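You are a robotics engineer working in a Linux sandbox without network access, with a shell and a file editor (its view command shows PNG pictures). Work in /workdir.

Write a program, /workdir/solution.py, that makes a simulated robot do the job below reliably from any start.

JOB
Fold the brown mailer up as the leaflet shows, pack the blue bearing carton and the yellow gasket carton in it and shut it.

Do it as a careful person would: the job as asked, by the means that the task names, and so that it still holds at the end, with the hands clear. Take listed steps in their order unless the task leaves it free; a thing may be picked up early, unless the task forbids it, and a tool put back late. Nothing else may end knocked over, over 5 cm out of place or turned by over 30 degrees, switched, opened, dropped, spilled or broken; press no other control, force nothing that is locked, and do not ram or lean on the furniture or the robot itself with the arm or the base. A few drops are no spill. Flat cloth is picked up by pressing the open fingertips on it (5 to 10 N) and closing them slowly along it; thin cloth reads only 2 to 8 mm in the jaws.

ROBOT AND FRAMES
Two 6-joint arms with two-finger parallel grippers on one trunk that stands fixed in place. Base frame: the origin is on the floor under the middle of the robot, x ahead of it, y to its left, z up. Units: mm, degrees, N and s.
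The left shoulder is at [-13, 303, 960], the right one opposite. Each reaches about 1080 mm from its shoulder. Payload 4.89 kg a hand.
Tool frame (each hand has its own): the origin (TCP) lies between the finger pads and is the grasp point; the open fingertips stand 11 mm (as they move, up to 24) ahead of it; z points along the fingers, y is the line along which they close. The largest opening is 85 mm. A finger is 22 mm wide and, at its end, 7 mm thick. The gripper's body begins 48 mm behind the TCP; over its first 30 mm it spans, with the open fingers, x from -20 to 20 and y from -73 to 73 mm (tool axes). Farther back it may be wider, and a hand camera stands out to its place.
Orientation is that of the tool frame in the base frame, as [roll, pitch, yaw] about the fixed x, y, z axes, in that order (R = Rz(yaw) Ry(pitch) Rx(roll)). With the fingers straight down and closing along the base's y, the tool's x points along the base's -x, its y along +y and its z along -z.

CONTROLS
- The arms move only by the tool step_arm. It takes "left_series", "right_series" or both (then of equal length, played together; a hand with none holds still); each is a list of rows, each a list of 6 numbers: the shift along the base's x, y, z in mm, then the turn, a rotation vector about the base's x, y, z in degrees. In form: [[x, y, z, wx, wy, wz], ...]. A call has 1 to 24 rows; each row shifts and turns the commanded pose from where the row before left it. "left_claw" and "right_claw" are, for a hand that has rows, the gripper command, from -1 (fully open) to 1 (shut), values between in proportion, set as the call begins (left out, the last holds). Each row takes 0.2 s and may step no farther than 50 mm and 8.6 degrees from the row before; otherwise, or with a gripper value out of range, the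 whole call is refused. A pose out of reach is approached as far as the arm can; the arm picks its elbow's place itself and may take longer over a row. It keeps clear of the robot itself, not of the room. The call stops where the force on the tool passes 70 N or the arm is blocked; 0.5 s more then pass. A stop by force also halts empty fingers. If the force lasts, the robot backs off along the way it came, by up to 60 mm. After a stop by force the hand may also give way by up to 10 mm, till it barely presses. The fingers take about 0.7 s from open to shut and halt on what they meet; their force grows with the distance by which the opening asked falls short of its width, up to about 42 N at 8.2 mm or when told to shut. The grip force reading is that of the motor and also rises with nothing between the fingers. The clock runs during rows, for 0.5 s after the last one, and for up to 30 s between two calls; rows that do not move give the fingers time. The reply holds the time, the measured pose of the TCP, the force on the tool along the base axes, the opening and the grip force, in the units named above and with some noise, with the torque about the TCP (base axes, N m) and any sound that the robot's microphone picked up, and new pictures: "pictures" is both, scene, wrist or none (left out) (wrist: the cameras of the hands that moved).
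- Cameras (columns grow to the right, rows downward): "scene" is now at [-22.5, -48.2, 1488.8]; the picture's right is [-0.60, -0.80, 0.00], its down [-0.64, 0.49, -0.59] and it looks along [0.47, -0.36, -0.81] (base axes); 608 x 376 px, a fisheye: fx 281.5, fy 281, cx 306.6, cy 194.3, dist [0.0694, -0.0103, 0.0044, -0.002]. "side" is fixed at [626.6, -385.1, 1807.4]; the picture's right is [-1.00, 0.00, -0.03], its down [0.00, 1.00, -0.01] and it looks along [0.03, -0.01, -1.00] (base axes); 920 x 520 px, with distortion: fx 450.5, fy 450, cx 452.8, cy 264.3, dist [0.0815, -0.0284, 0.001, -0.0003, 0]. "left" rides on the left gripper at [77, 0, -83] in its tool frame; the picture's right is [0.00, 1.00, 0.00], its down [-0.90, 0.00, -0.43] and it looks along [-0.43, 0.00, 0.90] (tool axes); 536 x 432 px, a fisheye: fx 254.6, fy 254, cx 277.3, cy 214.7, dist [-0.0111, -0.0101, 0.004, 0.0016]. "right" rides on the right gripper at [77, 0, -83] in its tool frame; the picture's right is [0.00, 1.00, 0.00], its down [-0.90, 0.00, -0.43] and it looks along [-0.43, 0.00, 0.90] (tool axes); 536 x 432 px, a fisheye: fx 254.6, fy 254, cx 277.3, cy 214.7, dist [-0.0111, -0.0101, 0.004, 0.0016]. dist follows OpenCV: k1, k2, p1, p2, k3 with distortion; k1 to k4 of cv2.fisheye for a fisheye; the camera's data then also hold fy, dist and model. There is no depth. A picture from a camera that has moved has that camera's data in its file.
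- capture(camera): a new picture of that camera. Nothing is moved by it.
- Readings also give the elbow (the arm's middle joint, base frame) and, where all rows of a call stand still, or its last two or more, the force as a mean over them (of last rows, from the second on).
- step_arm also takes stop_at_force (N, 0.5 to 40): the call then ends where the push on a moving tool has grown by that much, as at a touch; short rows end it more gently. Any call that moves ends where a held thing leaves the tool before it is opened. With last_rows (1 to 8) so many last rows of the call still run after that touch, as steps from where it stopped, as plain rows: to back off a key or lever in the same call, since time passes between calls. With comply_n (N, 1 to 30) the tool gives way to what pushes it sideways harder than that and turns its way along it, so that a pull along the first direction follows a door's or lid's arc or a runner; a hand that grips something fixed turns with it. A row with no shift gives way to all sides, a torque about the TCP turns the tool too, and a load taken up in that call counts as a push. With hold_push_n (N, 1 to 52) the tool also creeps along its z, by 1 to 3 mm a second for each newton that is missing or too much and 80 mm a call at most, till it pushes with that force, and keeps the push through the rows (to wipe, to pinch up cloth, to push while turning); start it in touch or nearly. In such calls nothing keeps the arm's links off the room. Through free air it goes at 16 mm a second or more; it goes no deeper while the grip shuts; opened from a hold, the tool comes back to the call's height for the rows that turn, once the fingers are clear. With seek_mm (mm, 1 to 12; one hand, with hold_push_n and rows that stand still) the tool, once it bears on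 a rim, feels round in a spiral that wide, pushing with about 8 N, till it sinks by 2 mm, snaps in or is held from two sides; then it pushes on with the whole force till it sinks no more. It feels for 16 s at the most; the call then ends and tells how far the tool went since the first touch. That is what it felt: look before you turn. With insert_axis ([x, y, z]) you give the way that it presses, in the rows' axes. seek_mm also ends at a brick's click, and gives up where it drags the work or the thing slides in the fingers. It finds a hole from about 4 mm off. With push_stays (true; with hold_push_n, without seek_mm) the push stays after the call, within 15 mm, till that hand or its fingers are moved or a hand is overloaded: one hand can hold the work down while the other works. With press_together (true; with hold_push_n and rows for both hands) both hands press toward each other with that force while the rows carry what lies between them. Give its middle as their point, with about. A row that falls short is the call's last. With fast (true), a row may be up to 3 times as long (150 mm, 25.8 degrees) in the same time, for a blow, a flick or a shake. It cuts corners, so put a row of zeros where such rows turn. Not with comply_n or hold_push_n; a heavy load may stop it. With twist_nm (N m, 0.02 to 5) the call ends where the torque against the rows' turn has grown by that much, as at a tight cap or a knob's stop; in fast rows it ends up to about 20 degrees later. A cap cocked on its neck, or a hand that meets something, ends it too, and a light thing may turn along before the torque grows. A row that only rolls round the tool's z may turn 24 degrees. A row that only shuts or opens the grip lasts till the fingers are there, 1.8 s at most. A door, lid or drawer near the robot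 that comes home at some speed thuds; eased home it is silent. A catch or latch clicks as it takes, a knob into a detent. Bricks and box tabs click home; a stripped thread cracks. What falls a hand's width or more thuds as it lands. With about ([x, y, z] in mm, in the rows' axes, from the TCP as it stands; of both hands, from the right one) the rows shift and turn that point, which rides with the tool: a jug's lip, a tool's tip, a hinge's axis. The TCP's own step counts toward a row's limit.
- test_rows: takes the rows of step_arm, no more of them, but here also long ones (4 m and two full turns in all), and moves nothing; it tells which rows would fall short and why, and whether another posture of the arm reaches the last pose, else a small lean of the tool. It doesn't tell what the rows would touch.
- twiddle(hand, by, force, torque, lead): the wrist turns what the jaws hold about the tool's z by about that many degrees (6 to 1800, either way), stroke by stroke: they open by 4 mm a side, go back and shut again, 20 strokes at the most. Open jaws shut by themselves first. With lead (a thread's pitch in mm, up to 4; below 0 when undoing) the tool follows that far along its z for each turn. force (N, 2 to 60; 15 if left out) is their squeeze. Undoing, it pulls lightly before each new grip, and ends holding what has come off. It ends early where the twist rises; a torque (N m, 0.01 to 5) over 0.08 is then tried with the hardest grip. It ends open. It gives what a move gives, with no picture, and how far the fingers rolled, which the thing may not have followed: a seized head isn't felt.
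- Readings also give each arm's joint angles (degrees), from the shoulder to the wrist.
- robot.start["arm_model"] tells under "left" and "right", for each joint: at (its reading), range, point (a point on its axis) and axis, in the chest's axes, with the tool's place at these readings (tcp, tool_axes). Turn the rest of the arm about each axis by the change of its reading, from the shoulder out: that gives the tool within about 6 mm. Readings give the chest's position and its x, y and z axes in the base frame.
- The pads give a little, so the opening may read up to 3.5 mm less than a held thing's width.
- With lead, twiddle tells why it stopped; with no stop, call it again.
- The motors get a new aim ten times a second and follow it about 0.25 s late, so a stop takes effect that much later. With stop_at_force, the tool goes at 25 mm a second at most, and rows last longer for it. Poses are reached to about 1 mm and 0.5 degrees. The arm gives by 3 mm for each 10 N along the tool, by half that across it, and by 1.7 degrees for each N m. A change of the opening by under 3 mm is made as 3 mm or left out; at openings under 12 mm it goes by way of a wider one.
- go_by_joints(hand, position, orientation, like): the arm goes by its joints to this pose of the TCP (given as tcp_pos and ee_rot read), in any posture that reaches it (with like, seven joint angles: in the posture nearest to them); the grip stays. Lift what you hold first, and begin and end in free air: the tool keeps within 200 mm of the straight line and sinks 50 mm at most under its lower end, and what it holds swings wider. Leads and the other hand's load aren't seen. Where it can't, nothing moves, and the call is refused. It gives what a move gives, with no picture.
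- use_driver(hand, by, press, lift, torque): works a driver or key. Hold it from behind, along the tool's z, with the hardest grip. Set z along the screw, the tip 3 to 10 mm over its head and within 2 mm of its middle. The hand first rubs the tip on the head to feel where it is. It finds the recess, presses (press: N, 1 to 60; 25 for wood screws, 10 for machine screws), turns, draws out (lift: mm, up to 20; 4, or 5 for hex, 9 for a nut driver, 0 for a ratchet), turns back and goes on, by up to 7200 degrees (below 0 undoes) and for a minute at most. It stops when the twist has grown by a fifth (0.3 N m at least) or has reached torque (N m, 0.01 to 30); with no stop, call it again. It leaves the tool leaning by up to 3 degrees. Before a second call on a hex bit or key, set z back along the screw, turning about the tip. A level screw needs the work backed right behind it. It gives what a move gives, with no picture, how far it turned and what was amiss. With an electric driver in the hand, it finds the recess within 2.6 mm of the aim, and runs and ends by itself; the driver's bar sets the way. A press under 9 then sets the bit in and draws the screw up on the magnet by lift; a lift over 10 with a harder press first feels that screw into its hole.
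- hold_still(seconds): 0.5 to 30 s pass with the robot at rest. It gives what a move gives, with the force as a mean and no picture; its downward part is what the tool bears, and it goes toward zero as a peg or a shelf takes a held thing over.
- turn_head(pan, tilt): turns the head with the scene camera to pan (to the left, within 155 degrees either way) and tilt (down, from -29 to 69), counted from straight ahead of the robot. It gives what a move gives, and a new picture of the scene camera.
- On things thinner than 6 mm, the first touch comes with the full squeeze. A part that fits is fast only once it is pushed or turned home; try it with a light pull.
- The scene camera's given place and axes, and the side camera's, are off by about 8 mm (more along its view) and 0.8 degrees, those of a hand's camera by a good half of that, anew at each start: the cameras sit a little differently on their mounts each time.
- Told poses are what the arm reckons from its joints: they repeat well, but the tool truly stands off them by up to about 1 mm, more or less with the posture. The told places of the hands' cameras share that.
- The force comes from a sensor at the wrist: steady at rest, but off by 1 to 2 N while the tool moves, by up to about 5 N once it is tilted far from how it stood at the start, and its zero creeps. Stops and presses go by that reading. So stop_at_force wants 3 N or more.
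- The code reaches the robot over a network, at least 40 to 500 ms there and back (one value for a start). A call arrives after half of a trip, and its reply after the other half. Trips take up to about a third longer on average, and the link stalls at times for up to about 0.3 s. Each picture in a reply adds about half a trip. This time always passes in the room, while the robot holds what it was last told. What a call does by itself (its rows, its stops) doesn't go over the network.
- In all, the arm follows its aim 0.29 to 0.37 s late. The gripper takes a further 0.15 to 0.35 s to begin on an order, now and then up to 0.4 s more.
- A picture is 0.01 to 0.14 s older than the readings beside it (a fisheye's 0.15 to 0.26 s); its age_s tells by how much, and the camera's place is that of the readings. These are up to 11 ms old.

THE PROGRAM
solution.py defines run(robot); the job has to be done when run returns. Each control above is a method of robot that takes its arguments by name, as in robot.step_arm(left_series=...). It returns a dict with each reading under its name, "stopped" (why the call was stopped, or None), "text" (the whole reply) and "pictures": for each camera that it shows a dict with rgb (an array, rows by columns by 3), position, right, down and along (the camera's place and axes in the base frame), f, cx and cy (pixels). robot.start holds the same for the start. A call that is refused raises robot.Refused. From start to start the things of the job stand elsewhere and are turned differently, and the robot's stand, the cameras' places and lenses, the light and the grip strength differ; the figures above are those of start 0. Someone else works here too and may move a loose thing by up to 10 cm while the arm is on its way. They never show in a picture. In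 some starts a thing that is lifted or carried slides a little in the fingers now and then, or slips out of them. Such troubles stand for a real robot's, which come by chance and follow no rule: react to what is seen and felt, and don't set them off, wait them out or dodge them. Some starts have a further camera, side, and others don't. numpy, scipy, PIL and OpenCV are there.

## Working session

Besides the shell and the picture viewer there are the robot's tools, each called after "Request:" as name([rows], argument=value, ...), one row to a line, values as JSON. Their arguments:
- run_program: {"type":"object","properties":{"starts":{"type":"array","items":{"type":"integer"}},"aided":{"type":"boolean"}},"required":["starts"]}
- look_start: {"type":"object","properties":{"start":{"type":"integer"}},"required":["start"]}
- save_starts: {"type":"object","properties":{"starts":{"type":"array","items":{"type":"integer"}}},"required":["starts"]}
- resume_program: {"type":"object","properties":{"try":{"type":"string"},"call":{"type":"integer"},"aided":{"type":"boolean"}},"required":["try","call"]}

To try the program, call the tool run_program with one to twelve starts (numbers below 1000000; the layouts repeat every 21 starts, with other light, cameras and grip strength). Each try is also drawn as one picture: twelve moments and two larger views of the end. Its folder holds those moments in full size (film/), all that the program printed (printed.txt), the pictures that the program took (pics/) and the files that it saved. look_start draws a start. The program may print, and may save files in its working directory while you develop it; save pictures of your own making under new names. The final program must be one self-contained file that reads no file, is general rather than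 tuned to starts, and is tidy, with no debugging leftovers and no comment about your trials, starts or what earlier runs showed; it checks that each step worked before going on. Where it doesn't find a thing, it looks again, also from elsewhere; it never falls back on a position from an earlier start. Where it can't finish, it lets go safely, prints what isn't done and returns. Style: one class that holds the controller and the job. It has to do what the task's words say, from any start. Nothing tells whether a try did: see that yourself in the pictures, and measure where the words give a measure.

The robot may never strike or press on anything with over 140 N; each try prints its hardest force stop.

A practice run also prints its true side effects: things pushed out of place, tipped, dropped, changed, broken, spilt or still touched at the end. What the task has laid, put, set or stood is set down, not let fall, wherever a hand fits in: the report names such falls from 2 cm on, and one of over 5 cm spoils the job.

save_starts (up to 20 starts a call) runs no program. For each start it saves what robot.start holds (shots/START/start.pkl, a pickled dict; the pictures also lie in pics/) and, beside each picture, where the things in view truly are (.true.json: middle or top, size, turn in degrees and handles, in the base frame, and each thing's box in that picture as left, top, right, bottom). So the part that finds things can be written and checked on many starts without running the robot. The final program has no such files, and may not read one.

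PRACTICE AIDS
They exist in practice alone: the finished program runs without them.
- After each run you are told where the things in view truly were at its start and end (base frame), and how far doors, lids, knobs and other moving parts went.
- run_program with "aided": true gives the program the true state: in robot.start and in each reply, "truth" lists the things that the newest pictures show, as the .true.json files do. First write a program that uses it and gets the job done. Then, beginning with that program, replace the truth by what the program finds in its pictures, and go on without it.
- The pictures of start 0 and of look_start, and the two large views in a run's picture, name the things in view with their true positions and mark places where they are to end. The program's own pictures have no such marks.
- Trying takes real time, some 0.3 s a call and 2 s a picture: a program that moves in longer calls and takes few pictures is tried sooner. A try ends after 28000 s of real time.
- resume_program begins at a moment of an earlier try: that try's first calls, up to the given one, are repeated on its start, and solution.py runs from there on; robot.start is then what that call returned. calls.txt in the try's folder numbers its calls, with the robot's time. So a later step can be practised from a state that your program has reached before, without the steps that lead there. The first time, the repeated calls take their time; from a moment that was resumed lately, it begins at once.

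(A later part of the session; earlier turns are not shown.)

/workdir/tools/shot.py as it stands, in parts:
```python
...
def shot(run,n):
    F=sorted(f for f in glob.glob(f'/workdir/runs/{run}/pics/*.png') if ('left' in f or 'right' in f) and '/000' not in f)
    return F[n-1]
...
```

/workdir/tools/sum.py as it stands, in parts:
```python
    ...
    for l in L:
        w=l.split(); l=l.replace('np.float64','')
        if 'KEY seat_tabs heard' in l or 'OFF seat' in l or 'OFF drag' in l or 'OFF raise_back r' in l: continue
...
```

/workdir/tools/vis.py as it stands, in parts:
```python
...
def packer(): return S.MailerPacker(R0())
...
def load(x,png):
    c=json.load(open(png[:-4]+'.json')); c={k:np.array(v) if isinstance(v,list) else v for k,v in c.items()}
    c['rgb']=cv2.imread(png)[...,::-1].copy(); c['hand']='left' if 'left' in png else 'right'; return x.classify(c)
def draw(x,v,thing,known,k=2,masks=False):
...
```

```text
truly, at the start (base frame, mm): brown mailer middle [776.0, -351.0, 741.0], turned -19.0 degrees; blue bearing carton middle [912.0, 99.0, 749.0], turned -10.0 degrees; brown mailer inside top [777.0, -348.0, 743.0], turned -19.0 degrees; yellow gasket carton middle [877.0, -637.0, 750.0], turned 176.0 degrees; brown mailer left lid wing middle [732.0, -152.0, 741.0], turned to 0.0 degrees (shut 90.0, open 0.0); brown mailer tuck flap middle [858.0, -108.0, 741.0], turned to -0.0 degrees (shut 90.0, open 0.0); brown mailer left front ear middle [639.0, -397.0, 741.0], turned to -0.0 degrees (shut 90.0, open 0.0); brown mailer left back ear middle [695.0, -232.0, 741.0], turned to 0.0 degrees (shut 90.0, open 0.0); brown mailer lid middle [832.0, -186.0, 741.0], turned to -0.0 degrees (shut 90.0, open 0.0); brown mailer left inner wall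 middle [592.0, -289.0, 741.0], turned to -0.0 degrees (shut 90.0, open 0.0); brown mailer left wall top middle [625.0, -300.0, 741.0], turned to -0.0 degrees (shut 90.0, open 0.0); brown mailer left outer wall middle [658.0, -311.0, 741.0], turned to -0.0 degrees (shut 90.0, open 0.0); brown mailer front wall middle [748.0, -434.0, 741.0], turned to 0.0 degrees (shut 90.0, open 0.0); brown mailer back wall middle [804.0, -268.0, 741.0], turned to -0.0 degrees (shut 90.0, open 0.0)
truly, at the end (base frame, mm): brown mailer middle [682.0, -132.0, 741.0], turned -89.0 degrees; blue bearing carton middle [680.0, -178.0, 752.0], turned 0.0 degrees; brown mailer inside top [686.0, -132.0, 743.0], turned -89.0 degrees; yellow gasket carton middle [681.0, -110.0, 753.0], turned -179.0 degrees; brown mailer right wall top middle [684.0, -223.0, 805.0], turned to 89.0 degrees (shut 90.0, open 0.0); brown mailer right front ear middle [652.0, -223.0, 772.0], turned to 89.5 degrees (shut 90.0, open 0.0); brown mailer right outer wall middle [684.0, -226.0, 773.0], turned to 89.6 degrees (shut 90.0, open 0.0); brown mailer right inner wall middle [684.0, -219.0, 774.0], turned to 90.3 degrees (shut 90.0, open 0.0); brown mailer right lid wing middle [685.0, -215.0, 779.0], turned to 89.8 degrees (shut 90.0, open 0.0); brown mailer right back ear middle [715.0, -222.0, 771.0], turned to 89.5 degrees (shut 90.0, open 0.0)
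truly, parts that move: brown mailer left lid wing turns from 90 (shut) to 0 (open) degrees: 0 at the start, 0 to 172 on the way, 91.2 at the end; brown mailer tuck flap turns from 90 (shut) to 0 (open) degrees: -0 at the start, -3.7 to 117.8 on the way, 88.2 at the end; brown mailer left front ear turns from 90 (shut) to 0 (open) degrees: -0 at the start, -0 to 172 on the way, 89.5 at the end; brown mailer left back ear turns from 90 (shut) to 0 (open) degrees: 0 at the start, -77.5 to 160.5 on the way, 89.5 at the end; brown mailer lid turns from 90 (shut) to 0 (open) degrees: -0 at the start, -23.2 to 91.4 on the way, 91.4 at the end; brown mailer left inner wall turns from 90 (shut) to 0 (open) degrees: -0 at the start, -0 to 111.6 on the way, 93.9 at the end; brown mailer left wall top turns from 90 (shut) to 0 (open) degrees: -0 at the start, -0 to 99.1 on the way, 85.5 at the end; brown mailer left outer wall turns from 90 (shut) to 0 (open) degrees: -0 at the start, -0 to 90.5 on the way, 89.6 at the end
The mailer is folded, packed and shut.

start 104: the program ran to its end; ended at 733 s after 352 calls; force stops 0; side effects: none; picture: runs/058_start104/film.png
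truly, at the start (base frame, mm): brown mailer middle [808.0, -340.0, 741.0], turned 115.0 degrees; blue bearing carton middle [800.0, 3.0, 749.0], turned -152.0 degrees; brown mailer inside top [804.0, -341.0, 743.0], turned 115.0 degrees; yellow gasket carton middle [797.0, -605.0, 750.0], turned -40.0 degrees; brown mailer tuck flap middle [574.0, -448.0, 741.0], turned to -0.0 degrees (shut 90.0, open 0.0); brown mailer left lid wing middle [693.0, -509.0, 741.0], turned to 0.0 degrees (shut 90.0, open 0.0); brown mailer lid middle [649.0, -413.0, 741.0], turned to -0.0 degrees (shut 90.0, open 0.0); brown mailer left back ear middle [777.0, -480.0, 741.0], turned to 0.0 degrees (shut 90.0, open 0.0); brown mailer back wall middle [728.0, -377.0, 741.0], turned to -0.0 degrees (shut 90.0, open 0.0); brown mailer right lid wing middle [605.0, -317.0, 741.0], turned to 0.0 degrees (shut 90.0, open 0.0); brown mailer right inner wall middle [726.0, -163.0, 741.0], turned to 0.0 degrees (shut 90.0, open 0.0); brown mailer right wall top middle [741.0, -195.0, 741.0], turned to 0.0 degrees (shut 90.0, open 0.0); brown mailer right back ear middle [681.0, -272.0, 741.0], turned to 0.0 degrees (shut 90.0, open 0.0); brown mailer left outer wall middle [860.0, -453.0, 741.0], turned to -0.0 degrees (shut 90.0, open 0.0); brown mailer right outer wall middle [755.0, -226.0, 741.0], turned to -0.0 degrees (shut 90.0, open 0.0); brown mailer left wall top middle [875.0, -485.0, 741.0], turned to 0.0 degrees (shut 90.0, open 0.0)
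truly, at the end (base frame, mm): brown mailer middle [683.0, -126.0, 741.0], turned -88.0 degrees; blue bearing carton middle [679.0, -167.0, 752.0], turned -89.0 degrees; brown mailer inside top [687.0, -126.0, 743.0], turned -88.0 degrees; yellow gasket carton middle [680.0, -105.0, 753.0], turned 1.0 degrees; brown mailer right wall top middle [686.0, -216.0, 805.0], turned to 88.0 degrees (shut 90.0, open 0.0); brown mailer right front ear middle [654.0, -217.0, 772.0], turned to 89.5 degrees (shut 90.0, open 0.0); brown mailer right outer wall middle [686.0, -219.0, 773.0], turned to 89.6 degrees (shut 90.0, open 0.0); brown mailer right inner wall middle [686.0, -212.0, 774.0], turned to 91.3 degrees (shut 90.0, open 0.0); brown mailer right lid wing middle [686.0, -207.0, 779.0], turned to 91.6 degrees (shut 90.0, open 0.0)
truly, parts that move: brown mailer tuck flap turns from 90 (shut) to 0 (open) degrees: -0 at the start, -3.6 to 116.1 on the way, 88.3 at the end; brown mailer left lid wing turns from 90 (shut) to 0 (open) degrees: 0 at the start, 0 to 172 on the way, 92.3 at the end; brown mailer lid turns from 90 (shut) to 0 (open) degrees: -0 at the start, -23.7 to 91.3 on the way, 91.3 at the end; brown mailer left back ear turns from 90 (shut) to 0 (open) degrees: 0 at the start, -77.6 to 160 on the way, 89.5 at the end; brown mailer back wall turns from 90 (shut) to 0 (open) degrees: -0 at the start, -0 to 162.1 on the way, 91.1 at the end; brown mailer right lid wing turns from 90 (shut) to 0 (open) degrees: 0 at the start, 0 to 168.9 on the way, 91.6 at the end; brown mailer right inner wall turns from 90 (shut) to 0 (open) degrees: 0 at the start, 0 to 111.1 on the way, 91.3 at the end; brown mailer right wall top turns from 90 (shut) to 0 (open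) degrees: 0 at the start, 0 to 99.2 on the way, 88 at the end
The mailer is folded, packed and shut.

start 105: the program ran to its end; ended at 683 s after 333 calls; force stops 0; side effects: none; picture: runs/058_start105/film.png
truly, at the start (base frame, mm): brown mailer middle [771.0, -325.0, 741.0], turned -114.0 degrees; blue bearing carton middle [706.0, -68.0, 749.0], turned -15.0 degrees; brown mailer inside top [774.0, -327.0, 743.0], turned -114.0 degrees; yellow gasket carton middle [729.0, -735.0, 750.0], turned -49.0 degrees; brown mailer right inner wall middle [692.0, -503.0, 741.0], turned to 0.0 degrees (shut 90.0, open 0.0); brown mailer right front ear middle [645.0, -396.0, 741.0], turned to -0.0 degrees (shut 90.0, open 0.0); brown mailer right wall top middle [706.0, -472.0, 741.0], turned to 0.0 degrees (shut 90.0, open 0.0); brown mailer right outer wall middle [720.0, -440.0, 741.0], turned to -0.0 degrees (shut 90.0, open 0.0); brown mailer left front ear middle [738.0, -185.0, 741.0], turned to -0.0 degrees (shut 90.0, open 0.0)
truly, at the end (base frame, mm): brown mailer middle [683.0, -157.0, 741.0], turned -89.0 degrees; blue bearing carton middle [679.0, -197.0, 752.0], turned -1.0 degrees; brown mailer inside top [687.0, -157.0, 743.0], turned -89.0 degrees; yellow gasket carton middle [681.0, -134.0, 753.0], turned 0.0 degrees; brown mailer right wall top middle [684.0, -247.0, 805.0], turned to 88.5 degrees (shut 90.0, open 0.0); brown mailer right front ear middle [652.0, -247.0, 772.0], turned to 89.5 degrees (shut 90.0, open 0.0); brown mailer right outer wall middle [684.0, -250.0, 773.0], turned to 89.6 degrees (shut 90.0, open 0.0); brown mailer right lid wing middle [685.0, -239.0, 779.0], turned to 89.2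 degrees (shut 90.0, open 0.0); brown mailer right inner wall middle [684.0, -243.0, 774.0], turned to 90.8 degrees (shut 90.0, open 0.0); brown mailer right back ear middle [715.0, -246.0, 771.0], turned to 89.5 degrees (shut 90.0, open 0.0)
truly, parts that move: brown mailer right inner wall turns from 90 (shut) to 0 (open) degrees: 0 at the start, 0 to 108.9 on the way, 90.8 at the end; brown mailer right front ear turns from 90 (shut) to 0 (open) degrees: -0 at the start, -0 to 168.7 on the way, 89.5 at the end; brown mailer right wall top turns from 90 (shut) to 0 (open) degrees: 0 at the start, 0 to 98.9 on the way, 88.5 at the end; brown mailer right outer wall turns from 90 (shut) to 0 (open) degrees: -0 at the start, -0 to 90.5 on the way, 89.6 at the end; brown mailer left front ear turns from 90 (shut) to 0 (open) degrees: -0 at the start, -0 to 172 on the way, 89.5 at the end; brown mailer left inner wall turns from 90 (shut) to 0 (open) degrees: 0 at the start, 0 to 110.1 on the way, 92.8 at the end; brown mailer left wall top turns from 90 (shut) to 0 (open) degrees: 0 at the start, 0 to 99.1 on the way, 86.5 at the end; brown mailer left outer wall turns from 90 (shut) to 0 (open) degrees: -0 at the start, -0 to 90.5 on the way, 89.6 at the end
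The mailer is folded, packed and shut.

start 106: the program ran to its end; ended at 101 s after 64 calls; force stops 0; side effects: none; picture: runs/058_start106/film.png
truly, at the start (base frame, mm): brown mailer middle [882.0, -307.0, 741.0], turned 58.0 degrees; blue bearing carton middle [838.0, 38.0, 749.0], turned 49.0 degrees; brown mailer inside top [878.0, -305.0, 743.0], turned 58.0 degrees; yellow gasket carton middle [952.0, -576.0, 750.0], turned 9.0 degrees; brown mailer tuck flap middle [664.0, -169.0, 741.0], turned to -0.0 degrees (shut 90.0, open 0.0); brown mailer right lid wing middle [790.0, -124.0, 741.0], turned to 0.0 degrees (shut 90.0, open 0.0); brown mailer left lid wing middle [678.0, -302.0, 741.0], turned to 0.0 degrees (shut 90.0, open 0.0); brown mailer lid middle [734.0, -214.0, 741.0], turned to -0.0 degrees (shut 90.0, open 0.0); brown mailer left back ear middle [747.0, -358.0, 741.0], turned to 0.0 degrees (shut 90.0, open 0.0); brown mailer left inner wall middle [778.0, -471.0, 741.0], turned to 0.0 degrees (shut 90.0, open 0.0); brown mailer right back ear middle [870.0, -163.0, 741.0], turned to 0.0 degrees (shut 90.0, open 0.0); brown mailer left wall top middle [796.0, -442.0, 741.0], turned to 0.0 degrees (shut 90.0, open 0.0); brown mailer back wall middle [807.0, -260.0, 741.0], turned to -0.0 degrees (shut 90.0, open 0.0); brown mailer left outer wall middle [815.0, -412.0, 741.0], turned to -0.0 degrees (shut 90.0, open 0.0)
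truly, at the end (base frame, mm): brown mailer middle [882.0, -307.0, 741.0], turned 58.0 degrees; blue bearing carton middle [809.0, 106.0, 749.0], turned 48.0 degrees; brown mailer inside top [878.0, -305.0, 743.0], turned 58.0 degrees; yellow gasket carton middle [952.0, -576.0, 750.0], turned 9.0 degrees; brown mailer right lid wing middle [790.0, -124.0, 741.0], turned to 0.0 degrees (shut 90.0, open 0.0); brown mailer right back ear middle [870.0, -163.0, 741.0], turned to 0.0 degrees (shut 90.0, open 0.0); brown mailer right inner wall middle [985.0, -143.0, 741.0], turned to 0.0 degrees (shut 90.0, open 0.0); brown mailer left inner wall middle [778.0, -471.0, 741.0], turned to 0.0 degrees (shut 90.0, open 0.0); brown mailer right wall top middle [967.0, -172.0, 741.0], turned to 0.0 degrees (shut 90.0, open 0.0); brown mailer left wall top middle [796.0, -442.0, 741.0], turned to 0.0 degrees (shut 90.0, open 0.0); brown mailer tuck flap middle [664.0, -169.0, 741.0], turned to -0.0 degrees (shut 90.0, open 0.0); brown mailer right outer wall middle [948.0, -201.0, 741.0], turned to -0.0 degrees (shut 90.0, open 0.0); brown mailer left back ear middle [747.0, -358.0, 741.0], turned to 0.0 degrees (shut 90.0, open 0.0); brown mailer lid middle [734.0, -214.0, 741.0], turned to -0.0 degrees (shut 90.0, open 0.0); brown mailer left outer wall middle [815.0, -412.0, 741.0], turned to -0.0 degrees (shut 90.0, open 0.0); brown mailer left lid wing middle [678.0, -302.0, 741.0], turned to 0.0 degrees (shut 90.0, open 0.0)
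truly, parts that move: brown mailer tuck flap turns from 90 (shut) to 0 (open) degrees: -0 at the start, -0 to -0 on the way, -0 at the end; brown mailer right lid wing turns from 90 (shut) to 0 (open) degrees: 0 at the start, 0 to 0 on the way, 0 at the end; brown mailer left lid wing turns from 90 (shut) to 0 (open) degrees: 0 at the start, 0 to 0 on the way, 0 at the end; brown mailer lid turns from 90 (shut) to 0 (open) degrees: -0 at the start, -0 to -0 on the way, -0 at the end; brown mailer left back ear turns from 90 (shut) to 0 (open) degrees: 0 at the start, 0 to 0 on the way, 0 at the end; brown mailer left inner wall turns from 90 (shut) to 0 (open) degrees: 0 at the start, 0 to 0 on the way, 0 at the end; brown mailer right back ear turns from 90 (shut) to 0 (open) degrees: 0 at the start, 0 to 0 on the way, 0 at the end; brown mailer left wall top turns from 90 (shut) to 0 (open) degrees: 0 at the start, 0 to 0 on the way, 0 at the end
Stopped: the blue carton could not be taken. Not done: folding the front wall, folding the back wall, folding the side walls, packing the cartons, shutting the lid.

start 107: the program ran to its end; ended at 769 s after 349 calls; force stops 0; side effects: none; picture: runs/058_start107/film.png
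truly, at the start (base frame, mm): brown mailer middle [855.0, -349.0, 741.0], turned 137.0 degrees; blue bearing carton middle [907.0, 42.0, 749.0], turned -173.0 degrees; brown mailer inside top [852.0, -352.0, 743.0], turned 137.0 degrees; yellow gasket carton middle [774.0, -665.0, 750.0], turned -36.0 degrees; brown mailer tuck flap middle [678.0, -536.0, 741.0], turned to -0.0 degrees (shut 90.0, open 0.0); brown mailer right lid wing middle [658.0, -404.0, 741.0], turned to 0.0 degrees (shut 90.0, open 0.0); brown mailer lid middle [735.0, -476.0, 741.0], turned to -0.0 degrees (shut 90.0, open 0.0); brown mailer right back ear middle [712.0, -333.0, 741.0], turned to 0.0 degrees (shut 90.0, open 0.0); brown mailer left lid wing middle [812.0, -548.0, 741.0], turned to 0.0 degrees (shut 90.0, open 0.0); brown mailer back wall middle [794.0, -413.0, 741.0], turned to -0.0 degrees (shut 90.0, open 0.0)
truly, at the end (base frame, mm): brown mailer middle [730.0, -130.0, 741.0], turned -90.0 degrees; blue bearing carton middle [728.0, -169.0, 752.0], turned -180.0 degrees; brown mailer inside top [734.0, -130.0, 743.0], turned -90.0 degrees; yellow gasket carton middle [729.0, -108.0, 753.0], turned 1.0 degrees; brown mailer right wall top middle [730.0, -220.0, 805.0], turned to 87.5 degrees (shut 90.0, open 0.0); brown mailer right front ear middle [698.0, -220.0, 772.0], turned to 89.5 degrees (shut 90.0, open 0.0); brown mailer right outer wall middle [730.0, -223.0, 773.0], turned to 89.6 degrees (shut 90.0, open 0.0); brown mailer right inner wall middle [730.0, -216.0, 774.0], turned to 91.9 degrees (shut 90.0, open 0.0); brown mailer right lid wing middle [731.0, -212.0, 779.0], turned to 89.2 degrees (shut 90.0, open 0.0); brown mailer right back ear middle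 [761.0, -219.0, 771.0], turned to 89.5 degrees (shut 90.0, open 0.0)
truly, parts that move: brown mailer tuck flap turns from 90 (shut) to 0 (open) degrees: -0 at the start, -3.7 to 117.4 on the way, 88.2 at the end; brown mailer right lid wing turns from 90 (shut) to 0 (open) degrees: 0 at the start, 0 to 167.9 on the way, 89.2 at the end; brown mailer lid turns from 90 (shut) to 0 (open) degrees: -0 at the start, -23.2 to 91.4 on the way, 91.4 at the end; brown mailer right back ear turns from 90 (shut) to 0 (open) degrees: 0 at the start, -77.1 to 161.2 on the way, 89.5 at the end; brown mailer left lid wing turns from 90 (shut) to 0 (open) degrees: 0 at the start, 0 to 172 on the way, 92 at the end; brown mailer back wall turns from 90 (shut) to 0 (open) degrees: -0 at the start, -0.2 to 161.9 on the way, 91.1 at the end; brown mailer right inner wall turns from 90 (shut) to 0 (open) degrees: 0 at the start, 0 to 109.9 on the way, 91.9 at the end; brown mailer right front ear turns from 90 (shut) to 0 (open) degrees: -0 at the start, -0 to 169.2 on the way, 89.5 at the end
The mailer is folded, packed and shut.

start 108: the program ran to its end; ended at 760 s after 382 calls; force stops 0; side effects: none; picture: runs/058_start108/film.png
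truly, at the start (base frame, mm): brown mailer middle [843.0, -370.0, 741.0], turned 37.0 degrees; blue bearing carton middle [688.0, -74.0, 749.0], turned -94.0 degrees; brown mailer inside top [841.0, -367.0, 743.0], turned 37.0 degrees; yellow gasket carton middle [966.0, -582.0, 750.0], turned -20.0 degrees; brown mailer tuck flap middle [688.0, -165.0, 741.0], turned to -0.0 degrees (shut 90.0, open 0.0); brown mailer lid middle [738.0, -231.0, 741.0], turned to -0.0 degrees (shut 90.0, open 0.0); brown mailer right lid wing middle [822.0, -167.0, 741.0], turned to 0.0 degrees (shut 90.0, open 0.0); brown mailer left lid wing middle [654.0, -294.0, 741.0], turned to 0.0 degrees (shut 90.0, open 0.0); brown mailer left inner wall middle [688.0, -487.0, 741.0], turned to 0.0 degrees (shut 90.0, open 0.0); brown mailer left wall top middle [716.0, -466.0, 741.0], turned to 0.0 degrees (shut 90.0, open 0.0); brown mailer back wall middle [790.0, -300.0, 741.0], turned to -0.0 degrees (shut 90.0, open 0.0); brown mailer left back ear middle [699.0, -370.0, 741.0], turned to 0.0 degrees (shut 90.0, open 0.0); brown mailer right back ear middle [883.0, -231.0, 741.0], turned to 0.0 degrees (shut 90.0, open 0.0); brown mailer left outer wall middle [743.0, -445.0, 741.0], turned to -0.0 degrees (shut 90.0, open 0.0)
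truly, at the end (base frame, mm): brown mailer middle [683.0, -134.0, 741.0], turned -89.0 degrees; blue bearing carton middle [681.0, -179.0, 752.0], turned -90.0 degrees; brown mailer inside top [687.0, -134.0, 743.0], turned -89.0 degrees; yellow gasket carton middle [681.0, -111.0, 753.0], turned 1.0 degrees; brown mailer right wall top middle [685.0, -224.0, 805.0], turned to 89.7 degrees (shut 90.0, open 0.0); brown mailer right front ear middle [653.0, -225.0, 772.0], turned to 89.5 degrees (shut 90.0, open 0.0); brown mailer right outer wall middle [685.0, -227.0, 773.0], turned to 89.6 degrees (shut 90.0, open 0.0); brown mailer right inner wall middle [685.0, -220.0, 774.0], turned to 89.6 degrees (shut 90.0, open 0.0); brown mailer right lid wing middle [686.0, -216.0, 779.0], turned to 89.7 degrees (shut 90.0, open 0.0); brown mailer right back ear middle [716.0, -223.0, 771.0], turned to 89.5 degrees (shut 90.0, open 0.0)
truly, parts that move: brown mailer tuck flap turns from 90 (shut) to 0 (open) degrees: -0 at the start, -3.6 to 115.4 on the way, 88.3 at the end; brown mailer lid turns from 90 (shut) to 0 (open) degrees: -0 at the start, -23.1 to 91.3 on the way, 91.3 at the end; brown mailer right lid wing turns from 90 (shut) to 0 (open) degrees: 0 at the start, 0 to 163.3 on the way, 89.7 at the end; brown mailer left lid wing turns from 90 (shut) to 0 (open) degrees: 0 at the start, 0 to 172 on the way, 90.2 at the end; brown mailer left inner wall turns from 90 (shut) to 0 (open) degrees: 0 at the start, 0 to 105.2 on the way, 91.5 at the end; brown mailer left wall top turns from 90 (shut) to 0 (open) degrees: 0 at the start, 0 to 99 on the way, 87.8 at the end; brown mailer back wall turns from 90 (shut) to 0 (open) degrees: -0 at the start, -0.1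 to 161.9 on the way, 91.1 at the end; brown mailer left back ear turns from 90 (shut) to 0 (open) degrees: 0 at the start, -77.1 to 161.6 on the way, 89.5 at the end
The mailer is folded, packed and shut.

start 109: the program ran to its end; ended at 739 s after 324 calls; force stops 0; side effects: none; picture: runs/058_start109/film.png
truly, at the start (base frame, mm): brown mailer middle [789.0, -264.0, 741.0], turned -86.0 degrees; blue bearing carton middle [809.0, 65.0, 749.0], turned 123.0 degrees; brown mailer inside top [793.0, -263.0, 743.0], turned -86.0 degrees; yellow gasket carton middle [760.0, -614.0, 750.0], turned 70.0 degrees; brown mailer right front ear middle [710.0, -384.0, 741.0], turned to -0.0 degrees (shut 90.0, open 0.0); brown mailer left front ear middle [695.0, -154.0, 741.0], turned to -0.0 degrees (shut 90.0, open 0.0); brown mailer left inner wall middle [777.0, -70.0, 741.0], turned to 0.0 degrees (shut 90.0, open 0.0); brown mailer right inner wall middle [801.0, -457.0, 741.0], turned to 0.0 degrees (shut 90.0, open 0.0); brown mailer left wall top middle [779.0, -104.0, 741.0], turned to 0.0 degrees (shut 90.0, open 0.0); brown mailer right wall top middle [799.0, -423.0, 741.0], turned to 0.0 degrees (shut 90.0, open 0.0); brown mailer left outer wall middle [781.0, -139.0, 741.0], turned to -0.0 degrees (shut 90.0, open 0.0); brown mailer right outer wall middle [797.0, -388.0, 741.0], turned to -0.0 degrees (shut 90.0, open 0.0); brown mailer front wall middle [701.0, -269.0, 741.0], turned to 0.0 degrees (shut 90.0, open 0.0)
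truly, at the end (base frame, mm): brown mailer middle [730.0, -129.0, 741.0], turned -89.0 degrees; blue bearing carton middle [728.0, -168.0, 752.0], turned 180.0 degrees; brown mailer inside top [734.0, -129.0, 743.0], turned -89.0 degrees; yellow gasket carton middle [728.0, -106.0, 753.0], turned 1.0 degrees; brown mailer right wall top middle [731.0, -219.0, 805.0], turned to 86.9 degrees (shut 90.0, open 0.0); brown mailer right front ear middle [699.0, -219.0, 772.0], turned to 89.5 degrees (shut 90.0, open 0.0); brown mailer right outer wall middle [731.0, -222.0, 773.0], turned to 89.6 degrees (shut 90.0, open 0.0); brown mailer right inner wall middle [731.0, -215.0, 774.0], turned to 92.4 degrees (shut 90.0, open 0.0); brown mailer right lid wing middle [732.0, -210.0, 779.0], turned to 90.5 degrees (shut 90.0, open 0.0); brown mailer right back ear middle [762.0, -218.0, 771.0], turned to 89.5 degrees (shut 90.0, open 0.0)
truly, parts that move: brown mailer right front ear turns from 90 (shut) to 0 (open) degrees: -0 at the start, -0 to 170.7 on the way, 89.5 at the end; brown mailer left front ear turns from 90 (shut) to 0 (open) degrees: -0 at the start, -0 to 172 on the way, 89.5 at the end; brown mailer left inner wall turns from 90 (shut) to 0 (open) degrees: 0 at the start, 0 to 108.6 on the way, 93 at the end; brown mailer right inner wall turns from 90 (shut) to 0 (open) degrees: 0 at the start, 0 to 111.6 on the way, 92.4 at the end; brown mailer left wall top turns from 90 (shut) to 0 (open) degrees: 0 at the start, 0 to 99 on the way, 86.4 at the end; brown mailer right wall top turns from 90 (shut) to 0 (open) degrees: 0 at the start, 0 to 98.8 on the way, 86.9 at the end; brown mailer left outer wall turns from 90 (shut) to 0 (open) degrees: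 -0 at the start, -0 to 90.5 on the way, 89.6 at the end; brown mailer right outer wall turns from 90 (shut) to 0 (open) degrees: -0 at the start, -0 to 90.5 on the way, 89.6 at the end
The mailer is folded, packed and shut.

start 110: the program ran to its end; ended at 841 s after 344 calls; force stops 0; side effects: none; picture: runs/058_start110/film.png
truly, at the start (base frame, mm): brown mailer middle [816.0, -298.0, 741.0], turned 32.0 degrees; blue bearing carton middle [686.0, 21.0, 749.0], turned -173.0 degrees; brown mailer inside top [814.0, -295.0, 743.0], turned 32.0 degrees; yellow gasket carton middle [863.0, -637.0, 750.0], turned 169.0 degrees; brown mailer tuck flap middle [680.0, -80.0, 741.0], turned to -0.0 degrees (shut 90.0, open 0.0); brown mailer lid middle [724.0, -150.0, 741.0], turned to -0.0 degrees (shut 90.0, open 0.0); brown mailer right lid wing middle [813.0, -94.0, 741.0], turned to 0.0 degrees (shut 90.0, open 0.0); brown mailer left lid wing middle [634.0, -206.0, 741.0], turned to 0.0 degrees (shut 90.0, open 0.0); brown mailer left inner wall middle [651.0, -401.0, 741.0], turned to 0.0 degrees (shut 90.0, open 0.0); brown mailer back wall middle [769.0, -223.0, 741.0], turned to -0.0 degrees (shut 90.0, open 0.0); brown mailer right back ear middle [868.0, -164.0, 741.0], turned to 0.0 degrees (shut 90.0, open 0.0); brown mailer left wall top middle [680.0, -383.0, 741.0], turned to 0.0 degrees (shut 90.0, open 0.0); brown mailer left back ear middle [673.0, -285.0, 741.0], turned to 0.0 degrees (shut 90.0, open 0.0); brown mailer left outer wall middle [710.0, -364.0, 741.0], turned to -0.0 degrees (shut 90.0, open 0.0)
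truly, at the end (base frame, mm): brown mailer middle [682.0, -126.0, 741.0], turned -90.0 degrees; blue bearing carton middle [678.0, -167.0, 752.0], turned -179.0 degrees; brown mailer inside top [686.0, -126.0, 743.0], turned -90.0 degrees; yellow gasket carton middle [681.0, -105.0, 753.0], turned -180.0 degrees; brown mailer right wall top middle [683.0, -216.0, 805.0], turned to 89.6 degrees (shut 90.0, open 0.0); brown mailer right front ear middle [651.0, -216.0, 772.0], turned to 89.5 degrees (shut 90.0, open 0.0); brown mailer right outer wall middle [683.0, -219.0, 773.0], turned to 89.6 degrees (shut 90.0, open 0.0); brown mailer right inner wall middle [683.0, -212.0, 774.0], turned to 89.8 degrees (shut 90.0, open 0.0); brown mailer right lid wing middle [684.0, -206.0, 779.0], turned to 92.8 degrees (shut 90.0, open 0.0)
truly, parts that move: brown mailer tuck flap turns from 90 (shut) to 0 (open) degrees: -0 at the start, -3.6 to 115.1 on the way, 88.2 at the end; brown mailer lid turns from 90 (shut) to 0 (open) degrees: -0 at the start, -23.2 to 91.4 on the way, 91.4 at the end; brown mailer right lid wing turns from 90 (shut) to 0 (open) degrees: 0 at the start, 0 to 167.5 on the way, 92.8 at the end; brown mailer left lid wing turns from 90 (shut) to 0 (open) degrees: 0 at the start, 0 to 172 on the way, 92.9 at the end; brown mailer left inner wall turns from 90 (shut) to 0 (open) degrees: 0 at the start, 0 to 110 on the way, 91.9 at the end; brown mailer back wall turns from 90 (shut) to 0 (open) degrees: -0 at the start, -0.1 to 161.8 on the way, 91 at the end; brown mailer right back ear turns from 90 (shut) to 0 (open) degrees: 0 at the start, -76.8 to 161.4 on the way, 89.5 at the end; brown mailer left wall top turns from 90 (shut) to 0 (open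) degrees: 0 at the start, 0 to 99.1 on the way, 87.4 at the end
The mailer is folded, packed and shut.

start 119: the program ran to its end; ended at 826 s after 368 calls; force stops 0; side effects: none; picture: runs/058_start119/film.png
truly, at the start (base frame, mm): brown mailer middle [850.0, -243.0, 741.0], turned 47.0 degrees; blue bearing carton middle [813.0, 21.0, 749.0], turned -4.0 degrees; brown mailer inside top [848.0, -241.0, 743.0], turned 47.0 degrees; yellow gasket carton middle [999.0, -427.0, 750.0], turned 124.0 degrees; brown mailer tuck flap middle [663.0, -68.0, 741.0], turned to -0.0 degrees (shut 90.0, open 0.0); brown mailer left inner wall middle [718.0, -385.0, 741.0], turned to 0.0 degrees (shut 90.0, open 0.0); brown mailer right lid wing middle [795.0, -47.0, 741.0], turned to 0.0 degrees (shut 90.0, open 0.0); brown mailer lid middle [723.0, -124.0, 741.0], turned to -0.0 degrees (shut 90.0, open 0.0); brown mailer left wall top middle [741.0, -360.0, 741.0], turned to 0.0 degrees (shut 90.0, open 0.0); brown mailer left back ear middle [709.0, -268.0, 741.0], turned to 0.0 degrees (shut 90.0, open 0.0); brown mailer left outer wall middle [765.0, -335.0, 741.0], turned to -0.0 degrees (shut 90.0, open 0.0); brown mailer left lid wing middle [651.0, -201.0, 741.0], turned to 0.0 degrees (shut 90.0, open 0.0); brown mailer right back ear middle [866.0, -100.0, 741.0], turned to 0.0 degrees (shut 90.0, open 0.0); brown mailer left front ear middle [835.0, -387.0, 741.0], turned to -0.0 degrees (shut 90.0, open 0.0); brown mailer back wall middle [786.0, -183.0, 741.0], turned to -0.0 degrees (shut 90.0, open 0.0)
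truly, at the end (base frame, mm): brown mailer middle [780.0, -129.0, 741.0], turned -89.0 degrees; blue bearing carton middle [773.0, -169.0, 752.0], turned -1.0 degrees; brown mailer inside top [784.0, -129.0, 743.0], turned -89.0 degrees; yellow gasket carton middle [777.0, -106.0, 753.0], turned -178.0 degrees; brown mailer right wall top middle [781.0, -219.0, 805.0], turned to 87.4 degrees (shut 90.0, open 0.0); brown mailer right front ear middle [749.0, -219.0, 772.0], turned to 89.5 degrees (shut 90.0, open 0.0); brown mailer right outer wall middle [781.0, -223.0, 773.0], turned to 89.6 degrees (shut 90.0, open 0.0); brown mailer right inner wall middle [781.0, -215.0, 774.0], turned to 92.0 degrees (shut 90.0, open 0.0); brown mailer right lid wing middle [782.0, -210.0, 779.0], turned to 91.3 degrees (shut 90.0, open 0.0); brown mailer right back ear middle [812.0, -219.0, 771.0], turned to 89.5 degrees (shut 90.0, open 0.0)
truly, parts that move: brown mailer tuck flap turns from 90 (shut) to 0 (open) degrees: -0 at the start, -3.6 to 117.9 on the way, 88.4 at the end; brown mailer left inner wall turns from 90 (shut) to 0 (open) degrees: 0 at the start, 0 to 102.1 on the way, 91.4 at the end; brown mailer right lid wing turns from 90 (shut) to 0 (open) degrees: 0 at the start, 0 to 167.9 on the way, 91.3 at the end; brown mailer lid turns from 90 (shut) to 0 (open) degrees: -0 at the start, -22.7 to 91.2 on the way, 91.2 at the end; brown mailer left wall top turns from 90 (shut) to 0 (open) degrees: 0 at the start, 0 to 99.1 on the way, 87.9 at the end; brown mailer left back ear turns from 90 (shut) to 0 (open) degrees: 0 at the start, -76.8 to 159.7 on the way, 89.5 at the end; brown mailer left outer wall turns from 90 (shut) to 0 (open) degrees: -0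 at the start, -0 to 90.5 on the way, 89.6 at the end; brown mailer left lid wing turns from 90 (shut) to 0 (open) degrees: 0 at the start, 0 to 172 on the way, 91.6 at the end
The mailer is folded, packed and shut.
```

```bash
cd /workdir && export PYTHONPATH=tools:$PYTHONPATH && python3 tools/sum.py 058; echo; cat runs/058_start101/log.txt | cut -c1-220; echo; cat runs/058_start106/log.txt | cut -c1-220
```

```text
== 100 edge 642.0 bw85 e95 roll98/62 e97 roll98/62 tops88/86 lid66 tf110 w90 end l91 tf88 drags 2 picks 3 seats 2 OK
    c325   touch press_lid True 1.7

c8 survey top 737.7 edge 596 [-880.  300.] (734 -297 -107) err -1.0 2.9 -0.1 {'blue': array([860.7,  93.4]), 'yellow': array([ 705.6, -634.3])}
c12 touched 739.8
c16 #3 find_carton blue 1.00 (871 95 -140) err 5.0 0.2 -0.2
c18 #4 pick blue 0.86 (871 95 -140) err 2.6 0.9 -0.3
c39 #5 lay_out r 0.05 0.64 (704 -111 -84) err -0.5 3.9 0.6 moved 47.0 -2.3 6.6
c48 #6 lay_out r 0.92 (659 -126 -92) err -0.7 3.1 0.8 moved -0.4 -1.4 -1.2
c65 #13 calibrate r 0.59 0.59 (659 -126 -92) err -0.7 3.1 0.8 moved 0.0 0.0 0.0
c67 #14 calibrate r 0.88 (659 -126 -92) err -1.6 2.4 0.8 moved -0.9 -0.7 -0.1
c68 GIVING UP work g raise_front lay_out calibrate calibrate look move move imeError: the left hand fell short: row 15 (row 15: the arm would meet the other arm; short by 30.0 mm and 7.0 degrees)

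c69 stuck 659 -126 742 y-92 T0  |L 0 0 -0 85.0 |R 0 0 0 85.0
c70 end 659 -126 742 y-92 T0  |L 0 0 -0 85.0 |R 0 0 0 85.0

c8 survey top 751.6 edge 644 [-920.  240.] (882 -307 58) err -1.2 -2.7 -0.3 {'blue': array([828.8,  28. ]), 'yellow': array([ 946. , -570.9])}
c12 touched 757.8
c18 #4 find_carton blue 0.99 (809 106 48) err -1.1 -2.7 -0.2
c20 #5 pick blue 0.88 (809 106 48) err -1.9 -0.7 -0.2
c29 #6 find_carton blue 0.99 (809 106 48) err -1.1 -3.1 -0.2
c31 #7 pick blue 0.87 (809 106 48) err -1.6 -0.6 -0.3
c40 #8 find_carton blue 1.00 (809 106 48) err -1.0 -2.9 -0.2
c42 #9 pick blue 0.80 (809 106 48) err -1.9 -0.8 -0.3
c51 #10 find_carton blue 1.00 (809 106 48) err -1.4 -2.7 -0.4
c53 #11 pick blue 0.99 (809 106 48) err -1.8 -1.0 -0.2
c62 #12 find_carton blue 1.00 (809 106 48) err -1.1 -2.8 -0.5
c62 GIVING UP work g raise_front lay_out set_aside pick  pick
    raise RuntimeError(f"the {thing} carton could not be taken")
RuntimeError: the blue carton could not be taken

c63 stuck 882 -307 741 y58 T0  |L 0 -0 0 85.1 |R 0 -0 -0 85.1
c64 end 882 -307 741 y58 T0  |L 0 -0 0 85.1 |R 0 -0 -0 85.1Traceback (most recent call last):
  File "/workdir/tools/sum.py", line 9, in <module>
    if w[1]=='slid' and abs(float(w[2]))>5: out.append(l)
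       ~^^^
IndexError: list index out of range
```

```bash
cd /workdir; ls runs/058_start101/pics | head -60; cat tools/vis.py; cat tools/shot.py; sed -i "s/        w=l.split(); l=l.replace('np.float64','')/        w=l.split()+['','']; l=l.replace('np.float64','')\n        if not w[1]: continue/" tools/sum.py; python3 tools/sum.py 058
```

```text
000_left.json
000_left.png
000_right.json
000_right.png
000_scene.json
000_scene.png
000_side.json
000_side.png
006_left.json
006_left.png
009_right.json
009_right.png
020_left.json
020_left.png
022_left.json
022_left.png
051_right.json
051_right.png
063_right.json
063_right.png
067_left.json
067_left.png
069_left.json
069_left.png
072_left.json
072_left.png
077_right.json
077_right.png
079_right.json
079_right.png
082_right.json
082_right.png
084_right.json
084_right.png
087_right.json
087_right.png
089_scene.json
089_scene.png
090_scene.json
090_scene.png
"""helpers to try the vision on saved pictures"""
import sys; sys.path[:0]=['/workdir/tools','/workdir']
import numpy as np, cv2, json, glob, pickle, time, solution as S
np.set_printoptions(precision=1,suppress=True,linewidth=200)
class R0:
    start={h+k:v for h in('left','right') for k,v in(('_ee_rot',[0,0,0]),('_tcp_pos',[0,0,0]))}
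def packer(): return S.MailerPacker(R0())
def truth(*files):
    T={}
    for f in files:
        for t in json.load(open(f))['things']: T[t['name']]=t
    return T
def load(x,png):
    c=json.load(open(png[:-4]+'.json')); c={k:np.array(v) if isinstance(v,list) else v for k,v in c.items()}
    c['rgb']=cv2.imread(png)[...,::-1].copy(); c['hand']='left' if 'left' in png else 'right'; return x.classify(c)
def draw(x,v,thing,known,k=2,masks=False):
    im=v['rgb'][...,::-1].copy()
    if masks:
        im=(im*.5).astype(np.uint8)
        for n,c in(('table',(0,110,0)),('mailer',(0,60,120)),('blue',(120,0,0)),('yellow',(0,120,120))): im[v[n]]+=np.array(c,np.uint8)
        im[~v['open']]=0
    im=cv2.resize(im,None,fx=k,fy=k,interpolation=cv2.INTER_CUBIC)
    if known:
        known={**x.mounts,**known}
        for (o,h),a,t in zip(S.SOLIDS[thing].values(),*S.placed(thing,known)):
            o=np.array(o,float); o=np.concatenate([o[i]+(o[(i+1)%len(o)]-o[i])*np.linspace(0,1,6)[:,None] for i in range(len(o))])
            u=S.project(v,known,np.c_[o,np.full(len(o),h)]@a.T+t); cv2.polylines(im,[np.round(((u+.5)*k-.5)*16).astype(np.int32)],True,(255,0,255),1,cv2.LINE_AA,4)
        r,p,n,_=x.edges(v,thing,known,3)
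        for q in p: cv2.circle(im,tuple(np.round(((q+.5)*k-.5)*16).astype(int)),16,(0,255,255),-1,cv2.LINE_AA,4)
    return im
import glob
def shot(run,n):
    F=sorted(f for f in glob.glob(f'/workdir/runs/{run}/pics/*.png') if ('left' in f or 'right' in f) and '/000' not in f)
    return F[n-1]
def primed(x,run):
    import pickle,vis
    f=open(f'/workdir/runs/{run}/states.pkl','rb'); S=[]
    while 1:
        try: S.append(pickle.load(f))
        except EOFError: break
    x.__dict__.update(S[-1][2]); return x
== 100 edge 642.0 bw85 e95 roll98/62 e97 roll98/62 tops88/86 lid66 tf110 w90 end l91 tf88 drags 2 picks 3 seats 2 OK
    c325   touch press_lid True 1.7
== 101 drags 3 picks 1 seats 0 k wall, folding the side walls, packing the cartons, shutting the lid.
    c39 #5 lay_out r 0.05 0.64 (704 -111 -84) err -0.5 3.9 0.6 moved 47.0 -2.3 6.6
    c65 #13 calibrate r 0.59 0.59 (659 -126 -92) err -0.7 3.1 0.8 moved 0.0 0.0 0.0
    c68 GIVING UP work g raise_front lay_out calibrate calibrate look move move imeError: the left hand fell short: row 15 (row 15: the arm would meet the other arm; short by
    c69 stuck 659 -126 742 y-92 T0  |L 0 0 -0 85.0 |R 0 0 0 85.0
== 102 edge 592.5 bw88 e97 roll98/62 e96 roll97/63 tops90/88 lid66 tf113 w92 end l91 tf88 drags 4 picks 3 seats 1 OK
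    c344   touch press_lid True 1.6
== 103 edge 594.0 bw89 e96 roll96/64 e96 roll92/69 tops89/86 lid67 tf112 w90 end l91 tf88 drags 3 picks 3 seats 2 OK
    c351   touch press_lid True 1.7
== 104 edge 594.0 bw88 e94 roll94/66 e96 roll97/63 tops88/86 lid68 tf112 w92 end l91 tf88 drags 4 picks 3 seats 1 OK
    c344   touch press_lid True 1.8
== 105 edge 592.0 bw88 e97 roll94/67 e97 roll98/61 tops88/86 lid65 tf111 w90 end l91 tf88 drags 2 picks 3 seats 1 OK
    c325   touch press_lid True 0.8
== 106 drags 1 picks 5 seats 0 k wall, folding the side walls, packing the cartons, shutting the lid.
    c62 GIVING UP work g raise_front lay_out set_aside pick  pick
    c63 stuck 882 -307 741 y58 T0  |L 0 -0 0 85.1 |R 0 -0 -0 85.1
== 107 edge 642.5 bw87 e96 roll96/64 e97 roll96/65 tops88/86 lid66 tf112 w90 end l91 tf88 drags 3 picks 4 seats 1 OK
    c232 #23 pick blue 0.24 None
    c341   touch press_lid True 1.6
== 108 edge 594.0 bw87 e96 roll97/62 e97 roll98/61 tops90/88 lid67 tf110 w90 end l91 tf88 drags 4 picks 5 seats 1 OK
    c238 #24 pick blue 0.22 None
    c374   touch press_lid True 2.8
== 109 edge 642.0 bw84 e94 roll97/63 e96 roll98/62 tops87/86 lid67 tf112 w90 end l91 tf88 drags 1 picks 3 seats 1 OK
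    c316   touch press_lid True 2.4
== 110 edge 592.0 bw88 e96 roll97/63 e97 roll98/61 tops90/87 lid66 tf112 w93 end l91 tf88 drags 3 picks 3 seats 1 OK
    c336   touch press_lid True 2.6
== 119 edge 693.0 bw88 e95 roll98/62 e96 roll97/62 tops87/88 lid67 tf111 w91 end l91 tf88 drags 4 picks 4 seats 2 OK
    c360   touch press_lid True 3.0
```

```bash
cd /workdir && export PYTHONPATH=tools:$PYTHONPATH && cat > tmp/v5.py <<'E'
from vis import *
import shot
run='058_start101'
x=packer()
ims=[]
for n in range(1,15):
    v=load(x,shot.shot(run,n))
    print(n,v['hand'],x.green[v['hand']].round(3).tolist(),np.exp(x.light.get(v['hand'],0)))
    if n in (5,6,7,10,11,13): ims.append(np.hstack([v['rgb'][...,::-1],draw(x,v,'mailer',None,1,True)]))
im=np.vstack([np.hstack(ims[i:i+2]) for i in (0,2,4)])
cv2.imwrite('tmp/a.png',cv2.resize(im,None,fx=.8,fy=.8,interpolation=cv2.INTER_AREA))
E
python3 tmp/v5.py
```

```text
1 left [-0.095, -0.135] 122.30274
2 right [-0.095, -0.135] 169.72177
3 left [-0.095, -0.135] 121.21206
4 left [-0.095, -0.135] 127.78053
5 right [-0.095, -0.135] 186.90178
6 right [-0.095, -0.135] 177.86757
7 left [-0.095, -0.135] 134.7972
8 left [-0.095, -0.135] 131.24309
9 left [-0.095, -0.135] 119.554
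10 right [-0.095, -0.135] 198.77469
11 right [-0.095, -0.135] 184.0551
12 right [-0.095, -0.135] 204.34027
13 right [-0.095, -0.135] 187.55823
14 right [-0.095, -0.135] 178.63536
```

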